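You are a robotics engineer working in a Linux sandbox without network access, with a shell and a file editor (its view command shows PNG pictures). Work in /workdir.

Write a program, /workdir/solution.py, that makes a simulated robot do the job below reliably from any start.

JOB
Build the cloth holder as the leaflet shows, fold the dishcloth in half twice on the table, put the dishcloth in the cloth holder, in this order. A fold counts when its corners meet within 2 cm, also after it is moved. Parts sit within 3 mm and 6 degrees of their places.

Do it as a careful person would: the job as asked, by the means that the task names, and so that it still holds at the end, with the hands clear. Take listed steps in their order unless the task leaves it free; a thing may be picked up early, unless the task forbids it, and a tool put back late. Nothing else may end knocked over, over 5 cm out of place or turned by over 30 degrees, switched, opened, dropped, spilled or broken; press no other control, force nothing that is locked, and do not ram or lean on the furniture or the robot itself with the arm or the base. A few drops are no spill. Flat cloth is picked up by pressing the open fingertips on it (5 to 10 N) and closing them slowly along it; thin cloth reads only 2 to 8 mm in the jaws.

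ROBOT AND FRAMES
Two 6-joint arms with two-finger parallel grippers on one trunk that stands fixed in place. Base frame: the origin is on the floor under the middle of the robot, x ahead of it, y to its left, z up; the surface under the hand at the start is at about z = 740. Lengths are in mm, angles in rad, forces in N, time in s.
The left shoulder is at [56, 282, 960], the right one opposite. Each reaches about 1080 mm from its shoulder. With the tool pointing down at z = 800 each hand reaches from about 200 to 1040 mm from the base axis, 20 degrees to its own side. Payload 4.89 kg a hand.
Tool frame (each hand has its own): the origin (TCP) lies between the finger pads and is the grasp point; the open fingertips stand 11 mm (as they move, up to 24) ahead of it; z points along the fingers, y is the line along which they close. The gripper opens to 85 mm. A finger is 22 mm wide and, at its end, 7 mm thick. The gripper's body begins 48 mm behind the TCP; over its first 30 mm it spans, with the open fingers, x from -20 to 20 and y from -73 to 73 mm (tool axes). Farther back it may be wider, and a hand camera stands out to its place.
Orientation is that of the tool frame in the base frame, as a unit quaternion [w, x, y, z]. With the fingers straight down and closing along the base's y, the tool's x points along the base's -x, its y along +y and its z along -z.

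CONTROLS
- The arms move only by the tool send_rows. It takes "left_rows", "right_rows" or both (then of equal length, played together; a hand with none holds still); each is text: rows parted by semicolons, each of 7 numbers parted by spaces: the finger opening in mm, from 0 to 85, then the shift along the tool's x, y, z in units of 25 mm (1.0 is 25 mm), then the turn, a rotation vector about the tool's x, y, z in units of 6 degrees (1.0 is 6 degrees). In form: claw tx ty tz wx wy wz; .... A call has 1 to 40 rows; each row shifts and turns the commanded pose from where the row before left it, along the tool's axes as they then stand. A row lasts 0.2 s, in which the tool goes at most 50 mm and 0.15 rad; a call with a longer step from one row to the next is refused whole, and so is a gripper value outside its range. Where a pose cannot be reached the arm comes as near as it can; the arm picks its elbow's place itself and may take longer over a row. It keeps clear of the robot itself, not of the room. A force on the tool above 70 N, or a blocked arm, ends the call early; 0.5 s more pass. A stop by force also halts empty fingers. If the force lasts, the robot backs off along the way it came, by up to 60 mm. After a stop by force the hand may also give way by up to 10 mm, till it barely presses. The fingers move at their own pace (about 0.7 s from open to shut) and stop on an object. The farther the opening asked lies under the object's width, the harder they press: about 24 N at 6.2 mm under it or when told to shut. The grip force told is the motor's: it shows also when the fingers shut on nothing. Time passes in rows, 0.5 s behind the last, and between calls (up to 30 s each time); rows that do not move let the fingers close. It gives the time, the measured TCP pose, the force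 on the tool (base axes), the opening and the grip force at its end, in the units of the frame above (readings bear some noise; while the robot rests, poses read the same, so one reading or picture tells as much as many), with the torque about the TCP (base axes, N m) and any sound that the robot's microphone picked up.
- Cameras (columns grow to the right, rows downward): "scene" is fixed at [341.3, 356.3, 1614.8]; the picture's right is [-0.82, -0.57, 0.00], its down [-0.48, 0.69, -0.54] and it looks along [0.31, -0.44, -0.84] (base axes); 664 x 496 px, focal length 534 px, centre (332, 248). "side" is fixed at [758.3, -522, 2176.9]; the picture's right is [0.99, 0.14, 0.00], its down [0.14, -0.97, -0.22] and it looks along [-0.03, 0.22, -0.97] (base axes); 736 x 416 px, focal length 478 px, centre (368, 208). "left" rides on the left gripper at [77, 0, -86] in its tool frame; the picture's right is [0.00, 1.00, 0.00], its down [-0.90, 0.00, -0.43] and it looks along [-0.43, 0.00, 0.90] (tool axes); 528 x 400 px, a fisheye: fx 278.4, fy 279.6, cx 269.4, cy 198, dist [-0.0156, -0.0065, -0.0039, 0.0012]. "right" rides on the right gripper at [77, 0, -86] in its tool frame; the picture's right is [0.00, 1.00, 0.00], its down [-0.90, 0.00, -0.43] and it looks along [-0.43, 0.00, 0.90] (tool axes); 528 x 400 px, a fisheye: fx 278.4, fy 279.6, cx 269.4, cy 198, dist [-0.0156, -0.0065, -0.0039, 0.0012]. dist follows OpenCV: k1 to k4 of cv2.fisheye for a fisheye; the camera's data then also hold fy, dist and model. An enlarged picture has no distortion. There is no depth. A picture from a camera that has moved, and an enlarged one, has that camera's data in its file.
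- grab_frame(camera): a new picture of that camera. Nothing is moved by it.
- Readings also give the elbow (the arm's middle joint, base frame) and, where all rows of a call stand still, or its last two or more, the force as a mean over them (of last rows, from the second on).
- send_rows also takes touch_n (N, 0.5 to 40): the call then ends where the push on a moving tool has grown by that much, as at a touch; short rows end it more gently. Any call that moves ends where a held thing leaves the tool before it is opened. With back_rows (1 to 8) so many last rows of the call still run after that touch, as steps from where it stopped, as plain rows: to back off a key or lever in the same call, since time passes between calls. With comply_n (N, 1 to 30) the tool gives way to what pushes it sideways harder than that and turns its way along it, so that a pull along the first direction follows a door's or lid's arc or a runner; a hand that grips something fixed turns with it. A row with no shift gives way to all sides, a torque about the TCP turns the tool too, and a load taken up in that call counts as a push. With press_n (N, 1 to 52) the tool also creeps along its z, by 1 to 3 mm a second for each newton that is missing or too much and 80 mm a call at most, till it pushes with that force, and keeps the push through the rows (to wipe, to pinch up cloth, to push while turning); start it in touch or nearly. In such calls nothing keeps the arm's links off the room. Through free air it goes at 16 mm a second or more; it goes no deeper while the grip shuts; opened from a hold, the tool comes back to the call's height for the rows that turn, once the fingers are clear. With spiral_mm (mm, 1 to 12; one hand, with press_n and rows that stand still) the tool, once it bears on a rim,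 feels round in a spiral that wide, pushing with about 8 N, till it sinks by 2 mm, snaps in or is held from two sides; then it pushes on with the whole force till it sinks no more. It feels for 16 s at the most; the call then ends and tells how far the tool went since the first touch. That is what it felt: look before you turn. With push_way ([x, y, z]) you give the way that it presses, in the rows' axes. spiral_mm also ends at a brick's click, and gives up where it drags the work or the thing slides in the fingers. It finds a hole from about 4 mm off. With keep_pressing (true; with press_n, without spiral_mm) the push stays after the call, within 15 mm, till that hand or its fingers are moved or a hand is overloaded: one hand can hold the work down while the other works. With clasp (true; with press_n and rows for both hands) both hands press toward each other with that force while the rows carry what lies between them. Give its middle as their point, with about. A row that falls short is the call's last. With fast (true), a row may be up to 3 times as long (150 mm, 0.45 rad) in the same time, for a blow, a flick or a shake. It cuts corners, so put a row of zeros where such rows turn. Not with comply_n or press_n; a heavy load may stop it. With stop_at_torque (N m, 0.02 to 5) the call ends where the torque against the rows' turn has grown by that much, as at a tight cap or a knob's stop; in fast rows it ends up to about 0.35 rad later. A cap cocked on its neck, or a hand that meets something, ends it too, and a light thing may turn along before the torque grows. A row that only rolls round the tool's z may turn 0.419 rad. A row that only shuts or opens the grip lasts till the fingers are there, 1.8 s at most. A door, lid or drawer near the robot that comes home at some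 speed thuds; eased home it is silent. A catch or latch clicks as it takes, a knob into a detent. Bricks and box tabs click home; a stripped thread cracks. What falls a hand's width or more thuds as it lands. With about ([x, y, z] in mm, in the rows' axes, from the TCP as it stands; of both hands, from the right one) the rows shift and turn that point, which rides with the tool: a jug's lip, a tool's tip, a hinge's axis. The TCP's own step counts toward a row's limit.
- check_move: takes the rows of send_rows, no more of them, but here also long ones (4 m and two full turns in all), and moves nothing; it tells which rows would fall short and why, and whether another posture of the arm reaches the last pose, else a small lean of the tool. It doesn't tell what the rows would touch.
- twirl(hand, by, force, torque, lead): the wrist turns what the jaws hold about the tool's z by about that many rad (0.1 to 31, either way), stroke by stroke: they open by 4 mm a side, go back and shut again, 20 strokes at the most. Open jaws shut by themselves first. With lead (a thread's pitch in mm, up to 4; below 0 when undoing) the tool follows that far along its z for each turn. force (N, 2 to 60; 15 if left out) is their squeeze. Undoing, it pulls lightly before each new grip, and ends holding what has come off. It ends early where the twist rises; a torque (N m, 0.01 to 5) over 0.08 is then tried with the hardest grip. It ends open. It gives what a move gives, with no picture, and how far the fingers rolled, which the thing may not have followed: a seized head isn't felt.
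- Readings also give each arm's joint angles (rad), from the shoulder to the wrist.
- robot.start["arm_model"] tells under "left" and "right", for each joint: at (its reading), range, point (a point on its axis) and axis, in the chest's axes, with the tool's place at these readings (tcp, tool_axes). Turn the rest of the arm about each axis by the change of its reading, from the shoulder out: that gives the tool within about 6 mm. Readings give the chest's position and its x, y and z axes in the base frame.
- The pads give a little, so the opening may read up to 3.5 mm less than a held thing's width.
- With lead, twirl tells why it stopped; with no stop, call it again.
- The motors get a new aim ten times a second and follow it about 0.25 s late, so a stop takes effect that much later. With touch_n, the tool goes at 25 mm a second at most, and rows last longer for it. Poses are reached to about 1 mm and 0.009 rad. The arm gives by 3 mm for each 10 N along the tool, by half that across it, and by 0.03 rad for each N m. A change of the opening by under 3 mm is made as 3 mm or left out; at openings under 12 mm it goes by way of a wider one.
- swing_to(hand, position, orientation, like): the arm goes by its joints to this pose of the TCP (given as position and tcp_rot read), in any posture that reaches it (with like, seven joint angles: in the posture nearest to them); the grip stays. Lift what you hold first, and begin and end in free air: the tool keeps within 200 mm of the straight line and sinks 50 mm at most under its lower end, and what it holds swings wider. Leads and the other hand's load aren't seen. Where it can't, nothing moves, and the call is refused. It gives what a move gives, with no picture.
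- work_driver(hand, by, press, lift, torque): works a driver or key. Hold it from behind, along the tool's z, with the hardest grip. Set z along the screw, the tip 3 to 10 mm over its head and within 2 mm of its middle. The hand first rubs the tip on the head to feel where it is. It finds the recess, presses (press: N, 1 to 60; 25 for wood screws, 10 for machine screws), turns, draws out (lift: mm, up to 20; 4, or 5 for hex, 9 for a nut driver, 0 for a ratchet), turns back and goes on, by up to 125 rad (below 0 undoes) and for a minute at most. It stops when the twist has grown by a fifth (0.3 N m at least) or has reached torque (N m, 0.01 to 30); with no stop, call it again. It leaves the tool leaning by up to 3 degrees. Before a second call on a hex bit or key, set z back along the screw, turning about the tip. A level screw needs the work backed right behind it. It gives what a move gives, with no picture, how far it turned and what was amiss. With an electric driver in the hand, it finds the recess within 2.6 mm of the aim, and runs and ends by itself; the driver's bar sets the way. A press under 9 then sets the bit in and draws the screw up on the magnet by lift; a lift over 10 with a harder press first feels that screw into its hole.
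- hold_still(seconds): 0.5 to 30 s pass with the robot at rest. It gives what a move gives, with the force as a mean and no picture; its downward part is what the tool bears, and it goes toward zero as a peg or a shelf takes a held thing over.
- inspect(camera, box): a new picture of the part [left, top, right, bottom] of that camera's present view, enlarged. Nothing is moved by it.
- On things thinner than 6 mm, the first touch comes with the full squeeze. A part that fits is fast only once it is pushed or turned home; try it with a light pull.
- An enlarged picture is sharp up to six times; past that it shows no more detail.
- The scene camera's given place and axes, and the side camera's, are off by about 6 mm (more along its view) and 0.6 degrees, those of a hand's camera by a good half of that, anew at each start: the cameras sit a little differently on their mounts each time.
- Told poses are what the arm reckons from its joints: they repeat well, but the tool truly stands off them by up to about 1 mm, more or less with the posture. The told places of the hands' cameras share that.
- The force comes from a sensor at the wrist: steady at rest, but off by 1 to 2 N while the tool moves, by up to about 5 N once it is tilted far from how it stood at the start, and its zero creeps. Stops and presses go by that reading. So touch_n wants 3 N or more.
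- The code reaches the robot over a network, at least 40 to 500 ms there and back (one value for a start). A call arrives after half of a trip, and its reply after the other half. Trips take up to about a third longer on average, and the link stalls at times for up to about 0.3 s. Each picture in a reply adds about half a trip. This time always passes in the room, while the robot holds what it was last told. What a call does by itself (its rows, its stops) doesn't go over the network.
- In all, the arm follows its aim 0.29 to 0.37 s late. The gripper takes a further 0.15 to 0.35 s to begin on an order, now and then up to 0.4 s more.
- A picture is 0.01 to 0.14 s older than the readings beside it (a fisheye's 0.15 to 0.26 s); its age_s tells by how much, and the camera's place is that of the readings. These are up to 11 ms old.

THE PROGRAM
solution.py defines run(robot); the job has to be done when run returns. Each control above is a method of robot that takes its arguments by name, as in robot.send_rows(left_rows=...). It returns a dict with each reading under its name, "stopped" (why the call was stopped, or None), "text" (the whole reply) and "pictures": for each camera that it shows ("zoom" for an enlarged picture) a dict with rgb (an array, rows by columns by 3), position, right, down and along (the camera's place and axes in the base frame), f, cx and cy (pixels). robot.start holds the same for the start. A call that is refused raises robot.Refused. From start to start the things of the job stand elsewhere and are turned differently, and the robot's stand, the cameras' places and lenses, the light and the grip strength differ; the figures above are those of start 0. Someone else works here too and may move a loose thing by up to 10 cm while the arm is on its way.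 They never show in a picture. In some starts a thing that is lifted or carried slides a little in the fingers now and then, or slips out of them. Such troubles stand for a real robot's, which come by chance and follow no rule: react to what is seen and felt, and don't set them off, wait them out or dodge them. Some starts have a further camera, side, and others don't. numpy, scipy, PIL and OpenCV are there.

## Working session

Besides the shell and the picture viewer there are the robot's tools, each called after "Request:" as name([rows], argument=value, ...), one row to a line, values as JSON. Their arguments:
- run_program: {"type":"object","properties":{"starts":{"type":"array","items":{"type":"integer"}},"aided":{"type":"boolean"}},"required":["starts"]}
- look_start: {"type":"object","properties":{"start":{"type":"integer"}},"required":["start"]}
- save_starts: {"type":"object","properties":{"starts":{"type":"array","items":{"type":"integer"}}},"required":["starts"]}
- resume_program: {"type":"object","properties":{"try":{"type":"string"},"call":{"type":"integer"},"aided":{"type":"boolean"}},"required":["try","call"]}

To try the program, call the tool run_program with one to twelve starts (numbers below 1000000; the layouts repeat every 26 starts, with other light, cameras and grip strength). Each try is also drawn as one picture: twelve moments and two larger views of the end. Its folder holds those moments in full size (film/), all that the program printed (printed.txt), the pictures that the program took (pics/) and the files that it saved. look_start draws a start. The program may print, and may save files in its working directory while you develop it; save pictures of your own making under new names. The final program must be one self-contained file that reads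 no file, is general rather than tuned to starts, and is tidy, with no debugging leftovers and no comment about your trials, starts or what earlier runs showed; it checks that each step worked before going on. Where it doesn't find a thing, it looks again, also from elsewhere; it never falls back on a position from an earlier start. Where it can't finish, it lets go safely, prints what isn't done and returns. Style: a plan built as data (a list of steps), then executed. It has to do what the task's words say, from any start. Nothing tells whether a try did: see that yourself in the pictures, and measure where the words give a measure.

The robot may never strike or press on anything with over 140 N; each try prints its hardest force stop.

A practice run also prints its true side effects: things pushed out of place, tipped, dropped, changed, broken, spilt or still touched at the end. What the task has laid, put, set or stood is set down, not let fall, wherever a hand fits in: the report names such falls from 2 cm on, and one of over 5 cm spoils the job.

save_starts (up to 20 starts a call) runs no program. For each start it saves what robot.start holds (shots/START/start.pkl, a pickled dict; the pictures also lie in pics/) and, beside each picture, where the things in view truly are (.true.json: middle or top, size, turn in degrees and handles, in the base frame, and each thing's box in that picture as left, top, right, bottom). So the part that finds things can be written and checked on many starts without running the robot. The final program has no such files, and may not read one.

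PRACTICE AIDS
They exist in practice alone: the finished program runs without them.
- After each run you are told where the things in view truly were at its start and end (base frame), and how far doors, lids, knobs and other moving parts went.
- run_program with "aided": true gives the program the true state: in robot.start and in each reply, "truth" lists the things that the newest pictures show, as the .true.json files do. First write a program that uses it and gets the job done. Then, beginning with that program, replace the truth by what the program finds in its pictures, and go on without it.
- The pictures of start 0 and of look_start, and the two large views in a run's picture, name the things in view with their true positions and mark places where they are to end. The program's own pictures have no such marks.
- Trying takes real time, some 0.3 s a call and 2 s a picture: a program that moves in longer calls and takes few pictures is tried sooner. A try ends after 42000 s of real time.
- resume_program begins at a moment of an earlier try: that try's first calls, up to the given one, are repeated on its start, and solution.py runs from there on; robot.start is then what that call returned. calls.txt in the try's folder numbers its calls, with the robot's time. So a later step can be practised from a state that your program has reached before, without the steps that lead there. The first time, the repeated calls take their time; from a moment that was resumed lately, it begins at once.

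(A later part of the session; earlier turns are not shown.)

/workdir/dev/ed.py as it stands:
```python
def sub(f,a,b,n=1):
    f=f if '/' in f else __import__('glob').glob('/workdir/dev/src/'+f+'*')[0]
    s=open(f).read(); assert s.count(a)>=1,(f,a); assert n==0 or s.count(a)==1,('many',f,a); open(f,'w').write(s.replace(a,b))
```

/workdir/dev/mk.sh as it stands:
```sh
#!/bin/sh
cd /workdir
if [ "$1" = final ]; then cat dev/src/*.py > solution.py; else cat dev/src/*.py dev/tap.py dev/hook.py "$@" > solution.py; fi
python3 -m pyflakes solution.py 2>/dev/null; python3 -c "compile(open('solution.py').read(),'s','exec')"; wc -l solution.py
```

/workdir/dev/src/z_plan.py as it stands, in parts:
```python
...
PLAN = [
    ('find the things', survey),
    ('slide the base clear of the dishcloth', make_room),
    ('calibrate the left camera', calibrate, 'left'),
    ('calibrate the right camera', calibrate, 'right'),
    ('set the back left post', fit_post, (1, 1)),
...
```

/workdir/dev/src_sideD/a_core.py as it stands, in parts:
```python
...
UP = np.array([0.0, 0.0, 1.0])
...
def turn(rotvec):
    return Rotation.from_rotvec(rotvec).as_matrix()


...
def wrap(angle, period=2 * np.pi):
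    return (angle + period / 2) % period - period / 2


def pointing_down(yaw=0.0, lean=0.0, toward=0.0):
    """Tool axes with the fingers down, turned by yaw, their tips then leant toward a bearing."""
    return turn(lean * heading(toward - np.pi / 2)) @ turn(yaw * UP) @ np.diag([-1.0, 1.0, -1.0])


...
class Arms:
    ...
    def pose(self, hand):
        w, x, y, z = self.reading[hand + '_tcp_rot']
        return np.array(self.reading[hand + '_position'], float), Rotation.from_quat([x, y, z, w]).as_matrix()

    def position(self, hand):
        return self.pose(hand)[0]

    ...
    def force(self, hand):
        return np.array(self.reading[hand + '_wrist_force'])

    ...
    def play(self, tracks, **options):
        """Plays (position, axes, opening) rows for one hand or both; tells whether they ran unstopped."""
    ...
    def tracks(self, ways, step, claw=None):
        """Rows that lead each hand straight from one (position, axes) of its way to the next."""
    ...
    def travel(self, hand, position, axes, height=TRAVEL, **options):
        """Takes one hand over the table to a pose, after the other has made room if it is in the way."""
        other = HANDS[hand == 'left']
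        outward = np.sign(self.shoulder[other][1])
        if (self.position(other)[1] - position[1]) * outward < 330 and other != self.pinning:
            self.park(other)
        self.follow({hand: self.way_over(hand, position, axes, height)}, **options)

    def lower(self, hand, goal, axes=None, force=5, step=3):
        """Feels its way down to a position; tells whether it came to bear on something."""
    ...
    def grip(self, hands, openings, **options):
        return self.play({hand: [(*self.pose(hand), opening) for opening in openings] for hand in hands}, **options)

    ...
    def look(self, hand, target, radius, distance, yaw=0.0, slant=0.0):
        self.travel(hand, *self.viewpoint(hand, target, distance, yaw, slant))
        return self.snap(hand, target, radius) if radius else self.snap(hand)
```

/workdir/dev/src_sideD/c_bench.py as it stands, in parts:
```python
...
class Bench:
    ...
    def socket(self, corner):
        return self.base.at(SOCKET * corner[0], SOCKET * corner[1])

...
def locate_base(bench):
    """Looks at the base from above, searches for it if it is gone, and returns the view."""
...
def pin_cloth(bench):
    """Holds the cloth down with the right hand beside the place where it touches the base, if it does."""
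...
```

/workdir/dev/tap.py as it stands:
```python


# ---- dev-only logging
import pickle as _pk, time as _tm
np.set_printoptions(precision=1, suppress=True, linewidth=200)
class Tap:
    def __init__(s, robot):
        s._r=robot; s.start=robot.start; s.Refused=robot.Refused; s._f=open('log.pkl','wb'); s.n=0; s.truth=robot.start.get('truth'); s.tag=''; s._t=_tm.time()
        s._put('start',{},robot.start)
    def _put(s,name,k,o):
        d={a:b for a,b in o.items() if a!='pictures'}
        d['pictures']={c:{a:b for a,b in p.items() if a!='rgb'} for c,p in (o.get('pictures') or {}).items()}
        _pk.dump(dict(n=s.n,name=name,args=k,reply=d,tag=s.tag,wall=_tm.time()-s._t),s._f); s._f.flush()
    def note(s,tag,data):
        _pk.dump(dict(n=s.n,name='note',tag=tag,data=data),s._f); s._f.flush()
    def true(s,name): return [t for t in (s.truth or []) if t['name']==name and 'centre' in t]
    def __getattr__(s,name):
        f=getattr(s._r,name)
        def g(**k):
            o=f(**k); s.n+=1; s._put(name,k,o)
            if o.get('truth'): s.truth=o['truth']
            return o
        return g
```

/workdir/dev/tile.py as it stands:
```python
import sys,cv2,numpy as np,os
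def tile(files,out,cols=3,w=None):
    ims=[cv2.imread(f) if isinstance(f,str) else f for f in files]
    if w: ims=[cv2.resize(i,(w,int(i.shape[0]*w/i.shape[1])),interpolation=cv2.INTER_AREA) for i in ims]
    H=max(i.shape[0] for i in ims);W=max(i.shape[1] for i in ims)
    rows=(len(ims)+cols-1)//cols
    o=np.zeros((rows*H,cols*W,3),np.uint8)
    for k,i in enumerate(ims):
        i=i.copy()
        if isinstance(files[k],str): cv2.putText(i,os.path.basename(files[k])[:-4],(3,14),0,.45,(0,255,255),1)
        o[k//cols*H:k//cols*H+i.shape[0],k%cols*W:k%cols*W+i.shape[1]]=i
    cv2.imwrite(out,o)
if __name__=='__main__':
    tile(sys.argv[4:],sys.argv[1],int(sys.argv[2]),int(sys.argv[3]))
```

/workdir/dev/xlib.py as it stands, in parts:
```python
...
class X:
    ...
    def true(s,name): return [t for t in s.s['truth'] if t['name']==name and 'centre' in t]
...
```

Request:
run_program(starts=[14,66], aided=true)

```text
start 14: the program ran to its end; ended at 36 s after 15 calls; force stops 0; side effects: none; picture: runs/049_start14/film.png
truly, at the start (base frame, mm): cloth holder middle [607.0, 98.0, 754.0], turned -84.0 degrees; corner post middle [555.0, -405.0, 784.0], turned -90.0 degrees; corner post middle [615.0, -405.0, 784.0], turned -90.0 degrees; corner post middle [675.0, -405.0, 784.0], turned -90.0 degrees; corner post middle [735.0, -405.0, 784.0], turned -90.0 degrees; holder rail middle [635.0, -652.0, 752.0], turned -114.0 degrees; holder rail middle [645.0, -520.0, 757.0], turned -90.0 degrees; holder rail middle [645.0, -465.0, 757.0], turned -90.0 degrees; dishcloth middle [655.0, -179.0, 743.0], its own corners [[502.0, -25.0, 757.0], [497.0, -321.0, 745.0], [800.0, -332.0, 743.0], [804.0, -30.0, 743.0]], 100% lying open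; table top [845.0, -190.0, 740.0], turned 90.0 degrees; cloth holder top [607.0, 98.0, 754.0], turned -84.0 degrees; rail board middle [645.0, -490.0, 750.0], turned -90.0 degrees; cloth holder leaflet middle [977.0, -221.0, 873.0], turned -69.0 degrees
truly, at the end (base frame, mm): cloth holder middle [615.0, 76.0, 757.0], turned -79.0 degrees; corner post middle [555.0, -405.0, 784.0], turned -90.0 degrees; corner post middle [615.0, -405.0, 784.0], turned -90.0 degrees; corner post middle [675.0, -405.0, 784.0], turned -90.0 degrees; corner post middle [735.0, -405.0, 784.0], turned -90.0 degrees; holder rail middle [635.0, -652.0, 752.0], turned -114.0 degrees; holder rail middle [645.0, -520.0, 757.0], turned -90.0 degrees; holder rail middle [645.0, -465.0, 757.0], turned -90.0 degrees; dishcloth middle [619.0, -153.0, 747.0], its own corners [[526.0, -63.0, 766.0], [451.0, -246.0, 745.0], [748.0, -305.0, 743.0], [749.0, -3.0, 743.0]], 80% lying open; table top [845.0, -190.0, 740.0], turned 90.0 degrees; cloth holder top [615.0, 76.0, 757.0], turned -79.0 degrees; rail board middle [645.0, -490.0, 750.0], turned -90.0 degrees
hook [518.7 -30.5 745. ] -3.0164326915003983
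pinched [540.9 -70.   27.2] 7.1 [-1.2  1.9  7.2] [505. -32.  17.] [607.0, 98.0, 754.0] -84.0 0
lift [535.9 -61.3  50. ] 4.3 [ 0.1 -0.6 -0.5] [503. -33.  18.] [607.0, 98.0, 754.0] -84.0 0
lift [530.9 -44.2  66.4] 4.3 [-0.9 -1.3 -3.1] [500. -25.  22.] [605.0, 106.0, 756.0] -86.0 1
lift [531.1 -40.8  83.5] 4.3 [-1.5 -1.1 -2.7] [500. -23.  39.] [605.0, 108.0, 765.0] -86.0 5
lift [530.9 -39.9  96.9] 4.3 [-0.7 -0.5 -2.8] [501. -21.  50.] [606.0, 109.0, 771.0] -86.0 8
away [540.7 -94.   76.9] 4.3 [ 0.4  2.  -2.5] [526. -65.  28.] [615.0, 77.0, 760.0] -79.0 3
down [541.  -95.4  32.9] 4.3 [0.1 0.3 3.1] [528. -64.  26.] [615.0, 76.0, 757.0] -79.0 1
end [540.5 -95.7 149.5] 40.3 [-0.2 -0.1 -0.2] [526. -63.  26.] [615.0, 76.0, 757.0] -79.0 1
wall 126

start 66: the program ran to its end; ended at 40 s after 15 calls; force stops 0; side effects: none; picture: runs/049_start66/film.png
truly, at the start (base frame, mm): cloth holder middle [607.0, 98.0, 754.0], turned -84.0 degrees; corner post middle [555.0, -405.0, 784.0], turned -90.0 degrees; corner post middle [615.0, -405.0, 784.0], turned -90.0 degrees; corner post middle [675.0, -405.0, 784.0], turned -90.0 degrees; corner post middle [735.0, -405.0, 784.0], turned -90.0 degrees; holder rail middle [635.0, -652.0, 752.0], turned -114.0 degrees; holder rail middle [645.0, -520.0, 757.0], turned -90.0 degrees; holder rail middle [645.0, -465.0, 757.0], turned -90.0 degrees; dishcloth middle [655.0, -179.0, 743.0], its own corners [[502.0, -25.0, 757.0], [497.0, -321.0, 745.0], [800.0, -332.0, 743.0], [804.0, -30.0, 743.0]], 100% lying open; table top [845.0, -190.0, 740.0], turned 90.0 degrees; cloth holder top [607.0, 98.0, 754.0], turned -84.0 degrees; rail board middle [645.0, -490.0, 750.0], turned -90.0 degrees; cloth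 holder leaflet middle [977.0, -221.0, 873.0], turned -69.0 degrees
truly, at the end (base frame, mm): cloth holder middle [615.0, 77.0, 756.0], turned -79.0 degrees; corner post middle [555.0, -405.0, 784.0], turned -90.0 degrees; corner post middle [615.0, -405.0, 784.0], turned -90.0 degrees; corner post middle [675.0, -405.0, 784.0], turned -90.0 degrees; corner post middle [735.0, -405.0, 784.0], turned -90.0 degrees; holder rail middle [635.0, -652.0, 752.0], turned -114.0 degrees; holder rail middle [645.0, -520.0, 757.0], turned -90.0 degrees; holder rail middle [645.0, -465.0, 757.0], turned -90.0 degrees; dishcloth middle [619.0, -154.0, 747.0], its own corners [[527.0, -60.0, 764.0], [444.0, -251.0, 745.0], [742.0, -309.0, 743.0], [763.0, -14.0, 742.0]], 81% lying open; table top [845.0, -190.0, 740.0], turned 90.0 degrees; cloth holder top [615.0, 77.0, 756.0], turned -79.0 degrees; rail board middle [645.0, -490.0, 750.0], turned -90.0 degrees
hook [520.5 -33.  745. ] -1.7437000771457747
pinched [540.3 -73.7  28.2] 6.0 [-0.2  1.4  7.4] [505. -32.  17.] [607.0, 98.0, 754.0] -84.0 0
lift [534.5 -64.3  49.5] 4.8 [ 0.  -0.7 -0.3] [503. -32.  17.] [607.0, 98.0, 754.0] -84.0 0
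lift [530.4 -49.2  68.1] 4.8 [ 0.2 -2.5 -1.7] [498. -27.  16.] [604.0, 101.0, 754.0] -85.0 0
lift [530.5 -43.5  83.9] 4.8 [-0.9 -1.5 -3. ] [497. -26.  25.] [604.0, 102.0, 758.0] -86.0 2
lift [530.  -44.1  98.4] 4.8 [-0.8 -0.2 -3.6] [501. -27.  37.] [606.0, 102.0, 764.0] -85.0 5
away [540.5 -97.6  78.3] 4.8 [ 0.2  2.1 -2.1] [524. -61.  20.] [615.0, 77.0, 756.0] -79.0 1
down [540.4 -98.8  34.6] 4.8 [0.9 1.2 3.3] [527. -59.  22.] [615.0, 76.0, 756.0] -79.0 1
end [539.8 -99.1 150.2] 40.8 [0.  0.  0.2] [527. -60.  24.] [615.0, 77.0, 756.0] -79.0 1
wall 133
```

```bash
cd /workdir && cat > dev/x14.py <<'E'

def unhook(bench):
    arms=bench.arms; R=arms.robot
    s=bench.socket((-1,-1))
    for yaw,slant in ((0,0),(0,0.7),(np.pi/2,0.7)):
        arms.look('right' if yaw else 'left',s+(0,-8,0),40,170,yaw,slant)
PLAN[1:]=[('unhook',unhook)]
E
dev/mk.sh dev/x14.py
```

```text
1505 solution.py
```

Request:
run_program(starts=[14], aided=true)

```text
start 14: the program ran to its end; ended at 21 s after 11 calls; force stops 0; side effects: none; picture: runs/050_start14/film.png
truly, at the start (base frame, mm): cloth holder middle [607.0, 98.0, 754.0], turned -84.0 degrees; corner post middle [555.0, -405.0, 784.0], turned -90.0 degrees; corner post middle [615.0, -405.0, 784.0], turned -90.0 degrees; corner post middle [675.0, -405.0, 784.0], turned -90.0 degrees; corner post middle [735.0, -405.0, 784.0], turned -90.0 degrees; holder rail middle [635.0, -652.0, 752.0], turned -114.0 degrees; holder rail middle [645.0, -520.0, 757.0], turned -90.0 degrees; holder rail middle [645.0, -465.0, 757.0], turned -90.0 degrees; dishcloth middle [655.0, -179.0, 743.0], its own corners [[502.0, -25.0, 757.0], [497.0, -321.0, 745.0], [800.0, -332.0, 743.0], [804.0, -30.0, 743.0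]], 100% lying open; table top [845.0, -190.0, 740.0], turned 90.0 degrees; cloth holder top [607.0, 98.0, 754.0], turned -84.0 degrees; rail board middle [645.0, -490.0, 750.0], turned -90.0 degrees; cloth holder leaflet middle [977.0, -221.0, 873.0], turned -69.0 degrees
truly, at the end (base frame, mm): cloth holder middle [607.0, 98.0, 754.0], turned -84.0 degrees; corner post middle [555.0, -405.0, 784.0], turned -90.0 degrees; corner post middle [615.0, -405.0, 784.0], turned -90.0 degrees; corner post middle [675.0, -405.0, 784.0], turned -90.0 degrees; corner post middle [735.0, -405.0, 784.0], turned -90.0 degrees; holder rail middle [635.0, -652.0, 752.0], turned -114.0 degrees; holder rail middle [645.0, -520.0, 757.0], turned -90.0 degrees; holder rail middle [645.0, -465.0, 757.0], turned -90.0 degrees; dishcloth middle [655.0, -179.0, 743.0], its own corners [[502.0, -25.0, 757.0], [497.0, -321.0, 745.0], [800.0, -332.0, 743.0], [804.0, -30.0, 743.0]], 100% lying open; table top [845.0, -190.0, 740.0], turned 90.0 degrees; cloth holder top [607.0, 98.0, 754.0], turned -84.0 degrees; red t-shirt middle [745.0, 517.0, 742.0], its own corners (two of the hem, then the upper outer ends) [[578.0, 285.0, 742.0], [911.0, 285.0, 742.0], [997.0, 631.0, 743.0], [492.0, 631.0, 743.0]], the middle of its top edge [745.0, 719.0, 742.0], 100% lying open
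wall 20
```

```bash
cd /workdir && python3 dev/tile.py /tmp/t.png 3 500 $(ls runs/050_start14/pics/*zoom*.png | tail -3)
```

```text
(no output)
```

View /tmp/t.png

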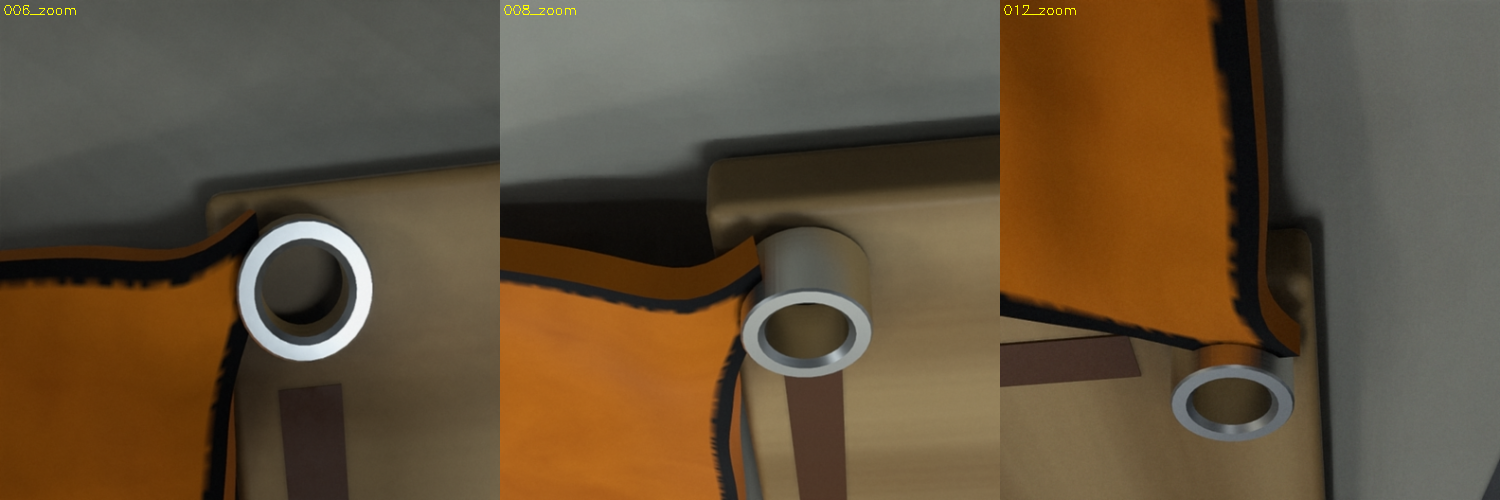

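```bash
cd /workdir && cat > dev/x14.py <<'E'

def unhook(bench):
    arms=bench.arms; R=arms.robot
    def tell(s):
        c=np.array(R.true('dishcloth')[0]['own_corners']); b=R.true('cloth holder')[0]
        loc=(c[0]-b['centre'])@turn(np.radians(b['yaw']+90)*UP)
        print(s,arms.position('left')-(0,0,740),arms.force('left'),arms.force('right'),c[0]-(0,0,740),c[3,:2],b['centre'],b['yaw'],b['tilt'],loc)
        return np.hypot(loc[0]+117,loc[1]+111)>15
    locate_base(bench); pin_cloth(bench)
    yaw=wrap(bench.base.yaw,np.pi/2); start=bench.socket((-1,1))+26.5*UP
    arms.travel('left', start + 65 * UP, pointing_down(yaw), claw=52); arms.lower('left', start, step=5); arms.grip(['left'], [35, 0])
    p,A=arms.pose('left')
    first=abs(R.start['left_position'][0]-553)<0.3
    if first: D=[(0,y,0) for y in range(30,130,10)]
    else: D=[(0,40,0),(25,40,0),(-25,40,0),(25,45,0),(-25,45,0),(0,45,0),(0,45,6),(0,45,12),(0,45,0),(40,45,0),(-35,50,0),(0,50,0)]
    for d in D:
        arms.play(arms.tracks({'left':[(p+d,A)]},8))
        if tell(d): break
    arms.grip(['left'],[52])
PLAN[1:]=[('unhook',unhook)]
E
dev/mk.sh dev/x14.py
```

```text
1518 solution.py
```

Request:
run_program(starts=[14,66], aided=true)

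```text
start 14: the program ran to its end; ended at 43 s after 22 calls; force stops 0; side effects: dishcloth is still touched; picture: runs/051_start14/film.png
truly, at the start (base frame, mm): cloth holder middle [607.0, 98.0, 754.0], turned -84.0 degrees; corner post middle [555.0, -405.0, 784.0], turned -90.0 degrees; corner post middle [615.0, -405.0, 784.0], turned -90.0 degrees; corner post middle [675.0, -405.0, 784.0], turned -90.0 degrees; corner post middle [735.0, -405.0, 784.0], turned -90.0 degrees; holder rail middle [635.0, -652.0, 752.0], turned -114.0 degrees; holder rail middle [645.0, -520.0, 757.0], turned -90.0 degrees; holder rail middle [645.0, -465.0, 757.0], turned -90.0 degrees; dishcloth middle [655.0, -179.0, 743.0], its own corners [[502.0, -25.0, 757.0], [497.0, -321.0, 745.0], [800.0, -332.0, 743.0], [804.0, -30.0, 743.0]], 100% lying open; table top [845.0, -190.0, 740.0], turned 90.0 degrees; cloth holder top [607.0, 98.0, 754.0], turned -84.0 degrees; rail board middle [645.0, -490.0, 750.0], turned -90.0 degrees; cloth holder leaflet middle [977.0, -221.0, 873.0], turned -69.0 degrees
truly, at the end (base frame, mm): cloth holder middle [608.0, 203.0, 754.0], turned -84.0 degrees; corner post middle [555.0, -405.0, 784.0], turned -90.0 degrees; corner post middle [615.0, -405.0, 784.0], turned -90.0 degrees; corner post middle [675.0, -405.0, 784.0], turned -90.0 degrees; corner post middle [735.0, -405.0, 784.0], turned -90.0 degrees; holder rail middle [635.0, -652.0, 752.0], turned -114.0 degrees; holder rail middle [645.0, -520.0, 757.0], turned -90.0 degrees; holder rail middle [645.0, -465.0, 757.0], turned -90.0 degrees; dishcloth middle [632.0, -150.0, 744.0], its own corners [[543.0, 31.0, 743.0], [455.0, -245.0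, 745.0], [747.0, -323.0, 743.0], [774.0, -24.0, 743.0]], 91% lying open; table top [845.0, -190.0, 740.0], turned 90.0 degrees; cloth holder top [608.0, 203.0, 754.0], turned -84.0 degrees; red t-shirt middle [744.0, 521.0, 742.0], its own corners (two of the hem, then the upper outer ends) [[581.0, 323.0, 742.0], [896.0, 286.0, 742.0], [997.0, 631.0, 742.0], [492.0, 631.0, 742.0]], the middle of its top edge [745.0, 719.0, 742.0], 100% lying open; cloth holder leaflet middle [977.0, -221.0, 873.0], turned -69.0 degrees; rail board middle [645.0, -490.0, 750.0], turned -90.0 degrees
(0, 30, 0) [492.1 215.4  40.8] [  3.8 -14.2   0.4] [-3.   5.4 23.6] [500.   1.  17.] [796. -26.] [607.0, 120.0, 754.0] -85.0 0 [-117.  -109.2    3. ]
(0, 40, 0) [490.2 226.9  41.6] [  4.7 -21.7   1.4] [-4.9 12.4 23.9] [504.  14.  16.] [794. -26.] [608.0, 134.0, 754.0] -84.0 0 [-116.  -108.5    2. ]
(0, 50, 0) [490.1 239.9  41.2] [  5.1 -20.2   0.8] [-4.5  9.  25.1] [506.  27.  16.] [793. -26.] [609.0, 148.0, 754.0] -84.0 0 [-115.1 -109.6    2. ]
(0, 60, 0) [489.7 249.4  41. ] [  4.6 -21.4   0.2] [-3.5 11.4 23.6] [507.  36.  16.] [792. -25.] [610.0, 159.0, 754.0] -83.0 0 [-117.2 -109.5    2. ]
(0, 70, 0) [490.  259.   40.7] [  5.7 -23.7  -0.4] [-4.8 15.1 23. ] [509.  46.  16.] [790. -25.] [611.0, 169.0, 754.0] -83.0 0 [-116.2 -109.7    2. ]
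(0, 80, 0) [489.9 271.5  41. ] [  4.9 -18.2  -0.2] [-6.1 11.5 22.1] [509.  58.  16.] [785. -25.] [611.0, 182.0, 754.0] -83.0 0 [-116.4 -110.6    2. ]
(0, 90, 0) [489.9 279.6  40.7] [  3.2 -20.2   2.9] [-6.8 13.2 22.3] [511.  67.  16.] [781. -25.] [612.0, 191.0, 754.0] -82.0 0 [-117.3 -108.7    2. ]
(0, 100, 0) [489.2 294.4  40.6] [ 1.4 -3.5 -0.4] [-0.7  0.7 21.2] [543.  33.   3.] [778. -24.] [609.0, 203.0, 754.0] -84.0 0 [ -83.4 -162.2  -11. ]
wall 123

start 66: the program ran to its end; ended at 51 s after 20 calls; force stops 0; side effects: dishcloth is still touched; picture: runs/051_start66/film.png
truly, at the start (base frame, mm): cloth holder middle [607.0, 98.0, 754.0], turned -84.0 degrees; corner post middle [555.0, -405.0, 784.0], turned -90.0 degrees; corner post middle [615.0, -405.0, 784.0], turned -90.0 degrees; corner post middle [675.0, -405.0, 784.0], turned -90.0 degrees; corner post middle [735.0, -405.0, 784.0], turned -90.0 degrees; holder rail middle [635.0, -652.0, 752.0], turned -114.0 degrees; holder rail middle [645.0, -520.0, 757.0], turned -90.0 degrees; holder rail middle [645.0, -465.0, 757.0], turned -90.0 degrees; dishcloth middle [655.0, -179.0, 743.0], its own corners [[502.0, -25.0, 757.0], [497.0, -321.0, 745.0], [800.0, -332.0, 743.0], [804.0, -30.0, 743.0]], 100% lying open; table top [845.0, -190.0, 740.0], turned 90.0 degrees; cloth holder top [607.0, 98.0, 754.0], turned -84.0 degrees; rail board middle [645.0, -490.0, 750.0], turned -90.0 degrees; cloth holder leaflet middle [977.0, -221.0, 873.0], turned -69.0 degrees
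truly, at the end (base frame, mm): cloth holder middle [612.0, 159.0, 754.0], turned -79.0 degrees; corner post middle [555.0, -405.0, 784.0], turned -90.0 degrees; corner post middle [615.0, -405.0, 784.0], turned -90.0 degrees; corner post middle [675.0, -405.0, 784.0], turned -90.0 degrees; corner post middle [735.0, -405.0, 784.0], turned -90.0 degrees; holder rail middle [635.0, -652.0, 752.0], turned -114.0 degrees; holder rail middle [645.0, -520.0, 757.0], turned -90.0 degrees; holder rail middle [645.0, -465.0, 757.0], turned -90.0 degrees; dishcloth middle [648.0, -165.0, 744.0], its own corners [[535.0, 5.0, 743.0], [479.0, -281.0, 745.0], [778.0, -328.0, 743.0], [796.0, -27.0, 743.0]], 97% lying open; table top [845.0, -190.0, 740.0], turned 90.0 degrees; cloth holder top [612.0, 159.0, 754.0], turned -79.0 degrees; red t-shirt middle [745.0, 518.0, 742.0], its own corners (two of the hem, then the upper outer ends) [[586.0, 285.0, 742.0], [906.0, 285.0, 742.0], [997.0, 631.0, 742.0], [492.0, 631.0, 742.0]], the middle of its top edge [745.0, 719.0, 742.0], 100% lying open; cloth holder leaflet middle [977.0, -221.0, 873.0], turned -69.0 degrees; rail board middle [645.0, -490.0, 750.0], turned -90.0 degrees
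(0, 40, 0) [495.  224.1  41.1] [  4.5 -16.4  -0.5] [-3.9  7.7 25.4] [503.  10.  17.] [794. -26.] [609.0, 130.0, 754.0] -85.0 0 [-116.1 -110.3    3. ]
(25, 40, 0) [517.3 231.8  39.5] [ -0.8 -12.8   0.3] [-2.2  8.1 24.5] [518.  18.  16.] [795. -26.] [626.0, 135.0, 754.0] -86.0 0 [-115.9 -109.2    2. ]
(-25, 40, 0) [470.9 229.3  41.4] [  7.7 -16.4   0. ] [-3.3  8.6 24.4] [509.  18.  16.] [795. -26.] [598.0, 150.0, 754.0] -77.0 0 [-116.4 -108.6    2. ]
(25, 45, 0) [515.1 237.4  38.9] [-1.9 -7.8  0.1] [-1.5  8.3 23.6] [527.  24.  16.] [796. -27.] [629.0, 147.0, 754.0] -83.0 0 [-116.2 -109.7    2. ]
(-25, 45, 0) [471.7 233.2  41.5] [  7.  -15.1   0.2] [-2.6  8.2 23.7] [513.  23.  16.] [796. -27.] [599.0, 157.0, 754.0] -76.0 0 [-115.9 -109.2    2. ]
(0, 45, 0) [490.1 240.7  40. ] [-3.5 -1.   2. ] [-1.3  4.2 23.8] [535.   5.   3.] [796. -27.] [612.0, 159.0, 754.0] -79.0 0 [-105.  -136.5  -11. ]
wall 135
```

```bash
cd /workdir && cat > dev/x14.py <<'E'

def unhook(bench):
    arms=bench.arms; R=arms.robot
    def tell(s):
        c=np.array(R.true('dishcloth')[0]['own_corners']); b=R.true('cloth holder')[0]
        loc=(c[0]-b['centre'])@turn(np.radians(b['yaw']+90)*UP)
        print(s,np.int32(arms.position('left')-(0,0,740)),np.int32(arms.force('left')),np.int32(arms.force('right')),np.int32(b['centre']),b['yaw'],np.int32(loc))
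        return np.hypot(loc[0]+117,loc[1]+111)>15
    locate_base(bench); pin_cloth(bench)
    arms.grip(['right'], [85] * 4, press_n=40, keep_pressing=True)
    yaw=wrap(bench.base.yaw,np.pi/2); start=bench.socket((-1,1))+26.5*UP
    arms.travel('left', start + 65 * UP, pointing_down(yaw), claw=52); arms.lower('left', start, step=5); arms.grip(['left'], [35, 0])
    p,A=arms.pose('left')
    for k in range(12):
        y=min(45+5*k,65)
        arms.play(arms.tracks({'left':[(p+(20,y,0),A),(p+(-20,y,0),A),(p+(0,y,0),A)]},20))
        if tell(k): break
    arms.grip(['left'],[52])
PLAN[1:]=[('unhook',unhook)]
E
dev/mk.sh dev/x14.py
```

```text
1517 solution.py
```

Request:
run_program(starts=[14,40,66,92], aided=true)

```text
start 14: the program ran to its end; ended at 41 s after 17 calls; force stops 0; side effects: dishcloth is still touched; picture: runs/052_start14/film.png
truly, at the start (base frame, mm): cloth holder middle [607.0, 98.0, 754.0], turned -84.0 degrees; corner post middle [555.0, -405.0, 784.0], turned -90.0 degrees; corner post middle [615.0, -405.0, 784.0], turned -90.0 degrees; corner post middle [675.0, -405.0, 784.0], turned -90.0 degrees; corner post middle [735.0, -405.0, 784.0], turned -90.0 degrees; holder rail middle [635.0, -652.0, 752.0], turned -114.0 degrees; holder rail middle [645.0, -520.0, 757.0], turned -90.0 degrees; holder rail middle [645.0, -465.0, 757.0], turned -90.0 degrees; dishcloth middle [655.0, -179.0, 743.0], its own corners [[502.0, -25.0, 757.0], [497.0, -321.0, 745.0], [800.0, -332.0, 743.0], [804.0, -30.0, 743.0]], 100% lying open; table top [845.0, -190.0, 740.0], turned 90.0 degrees; cloth holder top [607.0, 98.0, 754.0], turned -84.0 degrees; rail board middle [645.0, -490.0, 750.0], turned -90.0 degrees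; cloth holder leaflet middle [977.0, -221.0, 873.0], turned -69.0 degrees
truly, at the end (base frame, mm): cloth holder middle [617.0, 160.0, 754.0], turned -81.0 degrees; corner post middle [555.0, -405.0, 784.0], turned -90.0 degrees; corner post middle [615.0, -405.0, 784.0], turned -90.0 degrees; corner post middle [675.0, -405.0, 784.0], turned -90.0 degrees; corner post middle [735.0, -405.0, 784.0], turned -90.0 degrees; holder rail middle [635.0, -652.0, 752.0], turned -114.0 degrees; holder rail middle [645.0, -520.0, 757.0], turned -90.0 degrees; holder rail middle [645.0, -465.0, 757.0], turned -90.0 degrees; dishcloth middle [642.0, -169.0, 745.0], its own corners [[558.0, -7.0, 747.0], [480.0, -287.0, 745.0], [781.0, -321.0, 743.0], [766.0, -22.0, 743.0]], 87% lying open; table top [845.0, -190.0, 740.0], turned 90.0 degrees; cloth holder top [617.0, 160.0, 754.0], turned -81.0 degrees; red t-shirt middle [744.0, 518.0, 742.0], its own corners (two of the hem, then the upper outer ends) [[580.0, 289.0, 742.0], [905.0, 284.0, 742.0], [997.0, 631.0, 743.0], [492.0, 631.0, 742.0]], the middle of its top edge [745.0, 719.0, 742.0], 100% lying open; cloth holder leaflet middle [977.0, -221.0, 873.0], turned -69.0 degrees; rail board middle [645.0, -490.0, 750.0], turned -90.0 degrees
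0 [489 229  39] [  0 -15   0] [-5 12 40] [616 144 754] -81.0 [-115 -110    2]
1 [486 244  39] [-2  0  0] [-1  1 28] [617 160 754] -81.0 [ -85 -155   -7]
wall 105

start 40: the program ran to its end; ended at 41 s after 20 calls; force stops 0; side effects: dishcloth is still touched; picture: runs/052_start40/film.png
truly, at the start (base frame, mm): cloth holder middle [607.0, 98.0, 754.0], turned -84.0 degrees; corner post middle [555.0, -405.0, 784.0], turned -90.0 degrees; corner post middle [615.0, -405.0, 784.0], turned -90.0 degrees; corner post middle [675.0, -405.0, 784.0], turned -90.0 degrees; corner post middle [735.0, -405.0, 784.0], turned -90.0 degrees; holder rail middle [635.0, -653.0, 752.0], turned -114.0 degrees; holder rail middle [645.0, -520.0, 757.0], turned -90.0 degrees; holder rail middle [645.0, -465.0, 757.0], turned -90.0 degrees; dishcloth middle [655.0, -179.0, 743.0], its own corners [[502.0, -25.0, 757.0], [497.0, -321.0, 745.0], [800.0, -332.0, 743.0], [803.0, -30.0, 743.0]], 100% lying open; table top [845.0, -190.0, 740.0], turned 90.0 degrees; cloth holder top [607.0, 98.0, 754.0], turned -84.0 degrees; rail board middle [645.0, -490.0, 750.0], turned -90.0 degrees; cloth holder leaflet middle [977.0, -221.0, 873.0], turned -69.0 degrees
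truly, at the end (base frame, mm): cloth holder middle [619.0, 159.0, 754.0], turned -82.0 degrees; corner post middle [555.0, -405.0, 784.0], turned -90.0 degrees; corner post middle [615.0, -405.0, 784.0], turned -90.0 degrees; corner post middle [675.0, -405.0, 784.0], turned -90.0 degrees; corner post middle [735.0, -405.0, 784.0], turned -90.0 degrees; holder rail middle [635.0, -653.0, 752.0], turned -114.0 degrees; holder rail middle [645.0, -520.0, 757.0], turned -90.0 degrees; holder rail middle [645.0, -465.0, 757.0], turned -90.0 degrees; dishcloth middle [648.0, -169.0, 744.0], its own corners [[536.0, -5.0, 743.0], [483.0, -286.0, 745.0], [783.0, -328.0, 743.0], [789.0, -27.0, 743.0]], 94% lying open; table top [845.0, -190.0, 740.0], turned 90.0 degrees; cloth holder top [619.0, 159.0, 754.0], turned -82.0 degrees; red t-shirt middle [745.0, 517.0, 742.0], its own corners (two of the hem, then the upper outer ends) [[583.0, 284.0, 742.0], [909.0, 284.0, 742.0], [997.0, 631.0, 742.0], [493.0, 631.0, 743.0]], the middle of its top edge [745.0, 719.0, 742.0], 100% lying open; cloth holder leaflet middle [977.0, -221.0, 873.0], turned -69.0 degrees; rail board middle [645.0, -490.0, 750.0], turned -90.0 degrees
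0 [494 231  40] [ -1 -14   0] [-4 12 37] [617 142 754] -82.0 [-117 -107    1]
1 [494 245  40] [-1  0  0] [ 0  5 34] [619 159 754] -82.0 [-108 -148  -10]
wall 103

start 66: the program ran to its end; ended at 47 s after 18 calls; force stops 0; side effects: dishcloth is still touched; picture: runs/052_start66/film.png
truly, at the start (base frame, mm): cloth holder middle [607.0, 98.0, 754.0], turned -84.0 degrees; corner post middle [555.0, -405.0, 784.0], turned -90.0 degrees; corner post middle [615.0, -405.0, 784.0], turned -90.0 degrees; corner post middle [675.0, -405.0, 784.0], turned -90.0 degrees; corner post middle [735.0, -405.0, 784.0], turned -90.0 degrees; holder rail middle [635.0, -652.0, 752.0], turned -114.0 degrees; holder rail middle [645.0, -520.0, 757.0], turned -90.0 degrees; holder rail middle [645.0, -465.0, 757.0], turned -90.0 degrees; dishcloth middle [655.0, -179.0, 743.0], its own corners [[502.0, -25.0, 757.0], [497.0, -321.0, 745.0], [800.0, -332.0, 743.0], [804.0, -30.0, 743.0]], 100% lying open; table top [845.0, -190.0, 740.0], turned 90.0 degrees; cloth holder top [607.0, 98.0, 754.0], turned -84.0 degrees; rail board middle [645.0, -490.0, 750.0], turned -90.0 degrees; cloth holder leaflet middle [977.0, -221.0, 873.0], turned -69.0 degrees
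truly, at the end (base frame, mm): cloth holder middle [616.0, 163.0, 754.0], turned -81.0 degrees; corner post middle [555.0, -405.0, 784.0], turned -90.0 degrees; corner post middle [615.0, -405.0, 784.0], turned -90.0 degrees; corner post middle [675.0, -405.0, 784.0], turned -90.0 degrees; corner post middle [735.0, -405.0, 784.0], turned -90.0 degrees; holder rail middle [635.0, -652.0, 752.0], turned -114.0 degrees; holder rail middle [645.0, -520.0, 757.0], turned -90.0 degrees; holder rail middle [645.0, -465.0, 757.0], turned -90.0 degrees; dishcloth middle [644.0, -165.0, 745.0], its own corners [[555.0, -7.0, 743.0], [479.0, -277.0, 745.0], [779.0, -321.0, 743.0], [768.0, -22.0, 743.0]], 87% lying open; table top [845.0, -190.0, 740.0], turned 90.0 degrees; cloth holder top [616.0, 163.0, 754.0], turned -81.0 degrees; red t-shirt middle [744.0, 518.0, 742.0], its own corners (two of the hem, then the upper outer ends) [[580.0, 289.0, 742.0], [905.0, 284.0, 742.0], [997.0, 631.0, 742.0], [492.0, 631.0, 742.0]], the middle of its top edge [745.0, 719.0, 742.0], 100% lying open; cloth holder leaflet middle [977.0, -221.0, 873.0], turned -69.0 degrees; rail board middle [645.0, -490.0, 750.0], turned -90.0 degrees
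0 [494 229  40] [  0 -13   0] [-4 10 41] [616 143 754] -81.0 [-116 -109    2]
1 [493 237  41] [  1 -18   0] [-4 13 40] [619 154 754] -80.0 [-114 -109    2]
2 [493 249  40] [-2  1  0] [-1  2 36] [616 163 754] -81.0 [ -94 -151  -11]
wall 140

start 92: the program ran to its end; ended at 41 s after 18 calls; force stops 0; side effects: dishcloth is still touched; picture: runs/052_start92/film.png
truly, at the start (base frame, mm): cloth holder middle [607.0, 98.0, 754.0], turned -84.0 degrees; corner post middle [555.0, -405.0, 784.0], turned -90.0 degrees; corner post middle [615.0, -405.0, 784.0], turned -90.0 degrees; corner post middle [675.0, -405.0, 784.0], turned -90.0 degrees; corner post middle [735.0, -405.0, 784.0], turned -90.0 degrees; holder rail middle [635.0, -652.0, 752.0], turned -114.0 degrees; holder rail middle [645.0, -520.0, 757.0], turned -90.0 degrees; holder rail middle [645.0, -465.0, 757.0], turned -90.0 degrees; dishcloth middle [655.0, -179.0, 743.0], its own corners [[502.0, -25.0, 757.0], [497.0, -321.0, 745.0], [800.0, -332.0, 743.0], [804.0, -30.0, 743.0]], 100% lying open; table top [845.0, -190.0, 740.0], turned 90.0 degrees; cloth holder top [607.0, 98.0, 754.0], turned -84.0 degrees; rail board middle [645.0, -490.0, 750.0], turned -90.0 degrees; cloth holder leaflet middle [977.0, -221.0, 873.0], turned -69.0 degrees
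truly, at the end (base frame, mm): cloth holder middle [616.0, 167.0, 754.0], turned -79.0 degrees; corner post middle [555.0, -405.0, 784.0], turned -90.0 degrees; corner post middle [615.0, -405.0, 784.0], turned -90.0 degrees; corner post middle [675.0, -405.0, 784.0], turned -90.0 degrees; corner post middle [735.0, -405.0, 784.0], turned -90.0 degrees; holder rail middle [635.0, -652.0, 752.0], turned -114.0 degrees; holder rail middle [645.0, -520.0, 757.0], turned -90.0 degrees; holder rail middle [645.0, -465.0, 757.0], turned -90.0 degrees; dishcloth middle [642.0, -165.0, 745.0], its own corners [[554.0, 0.0, 743.0], [479.0, -280.0, 745.0], [779.0, -320.0, 743.0], [766.0, -22.0, 743.0]], 87% lying open; table top [845.0, -190.0, 740.0], turned 90.0 degrees; cloth holder top [616.0, 167.0, 754.0], turned -79.0 degrees; red t-shirt middle [744.0, 518.0, 742.0], its own corners (two of the hem, then the upper outer ends) [[585.0, 289.0, 742.0], [903.0, 284.0, 742.0], [997.0, 631.0, 742.0], [492.0, 631.0, 742.0]], the middle of its top edge [745.0, 719.0, 742.0], 100% lying open; cloth holder leaflet middle [977.0, -221.0, 873.0], turned -69.0 degrees; rail board middle [645.0, -490.0, 750.0], turned -90.0 degrees
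0 [488 227  40] [  0 -13   0] [-5  9 40] [614 142 754] -81.0 [-116 -109    2]
1 [487 237  40] [  0 -17   0] [-4 15 40] [616 155 754] -79.0 [-116 -107    2]
2 [487 248  40] [-4  0  2] [-1 -1 30] [616 167 754] -79.0 [ -93 -151  -11]
wall 120
```

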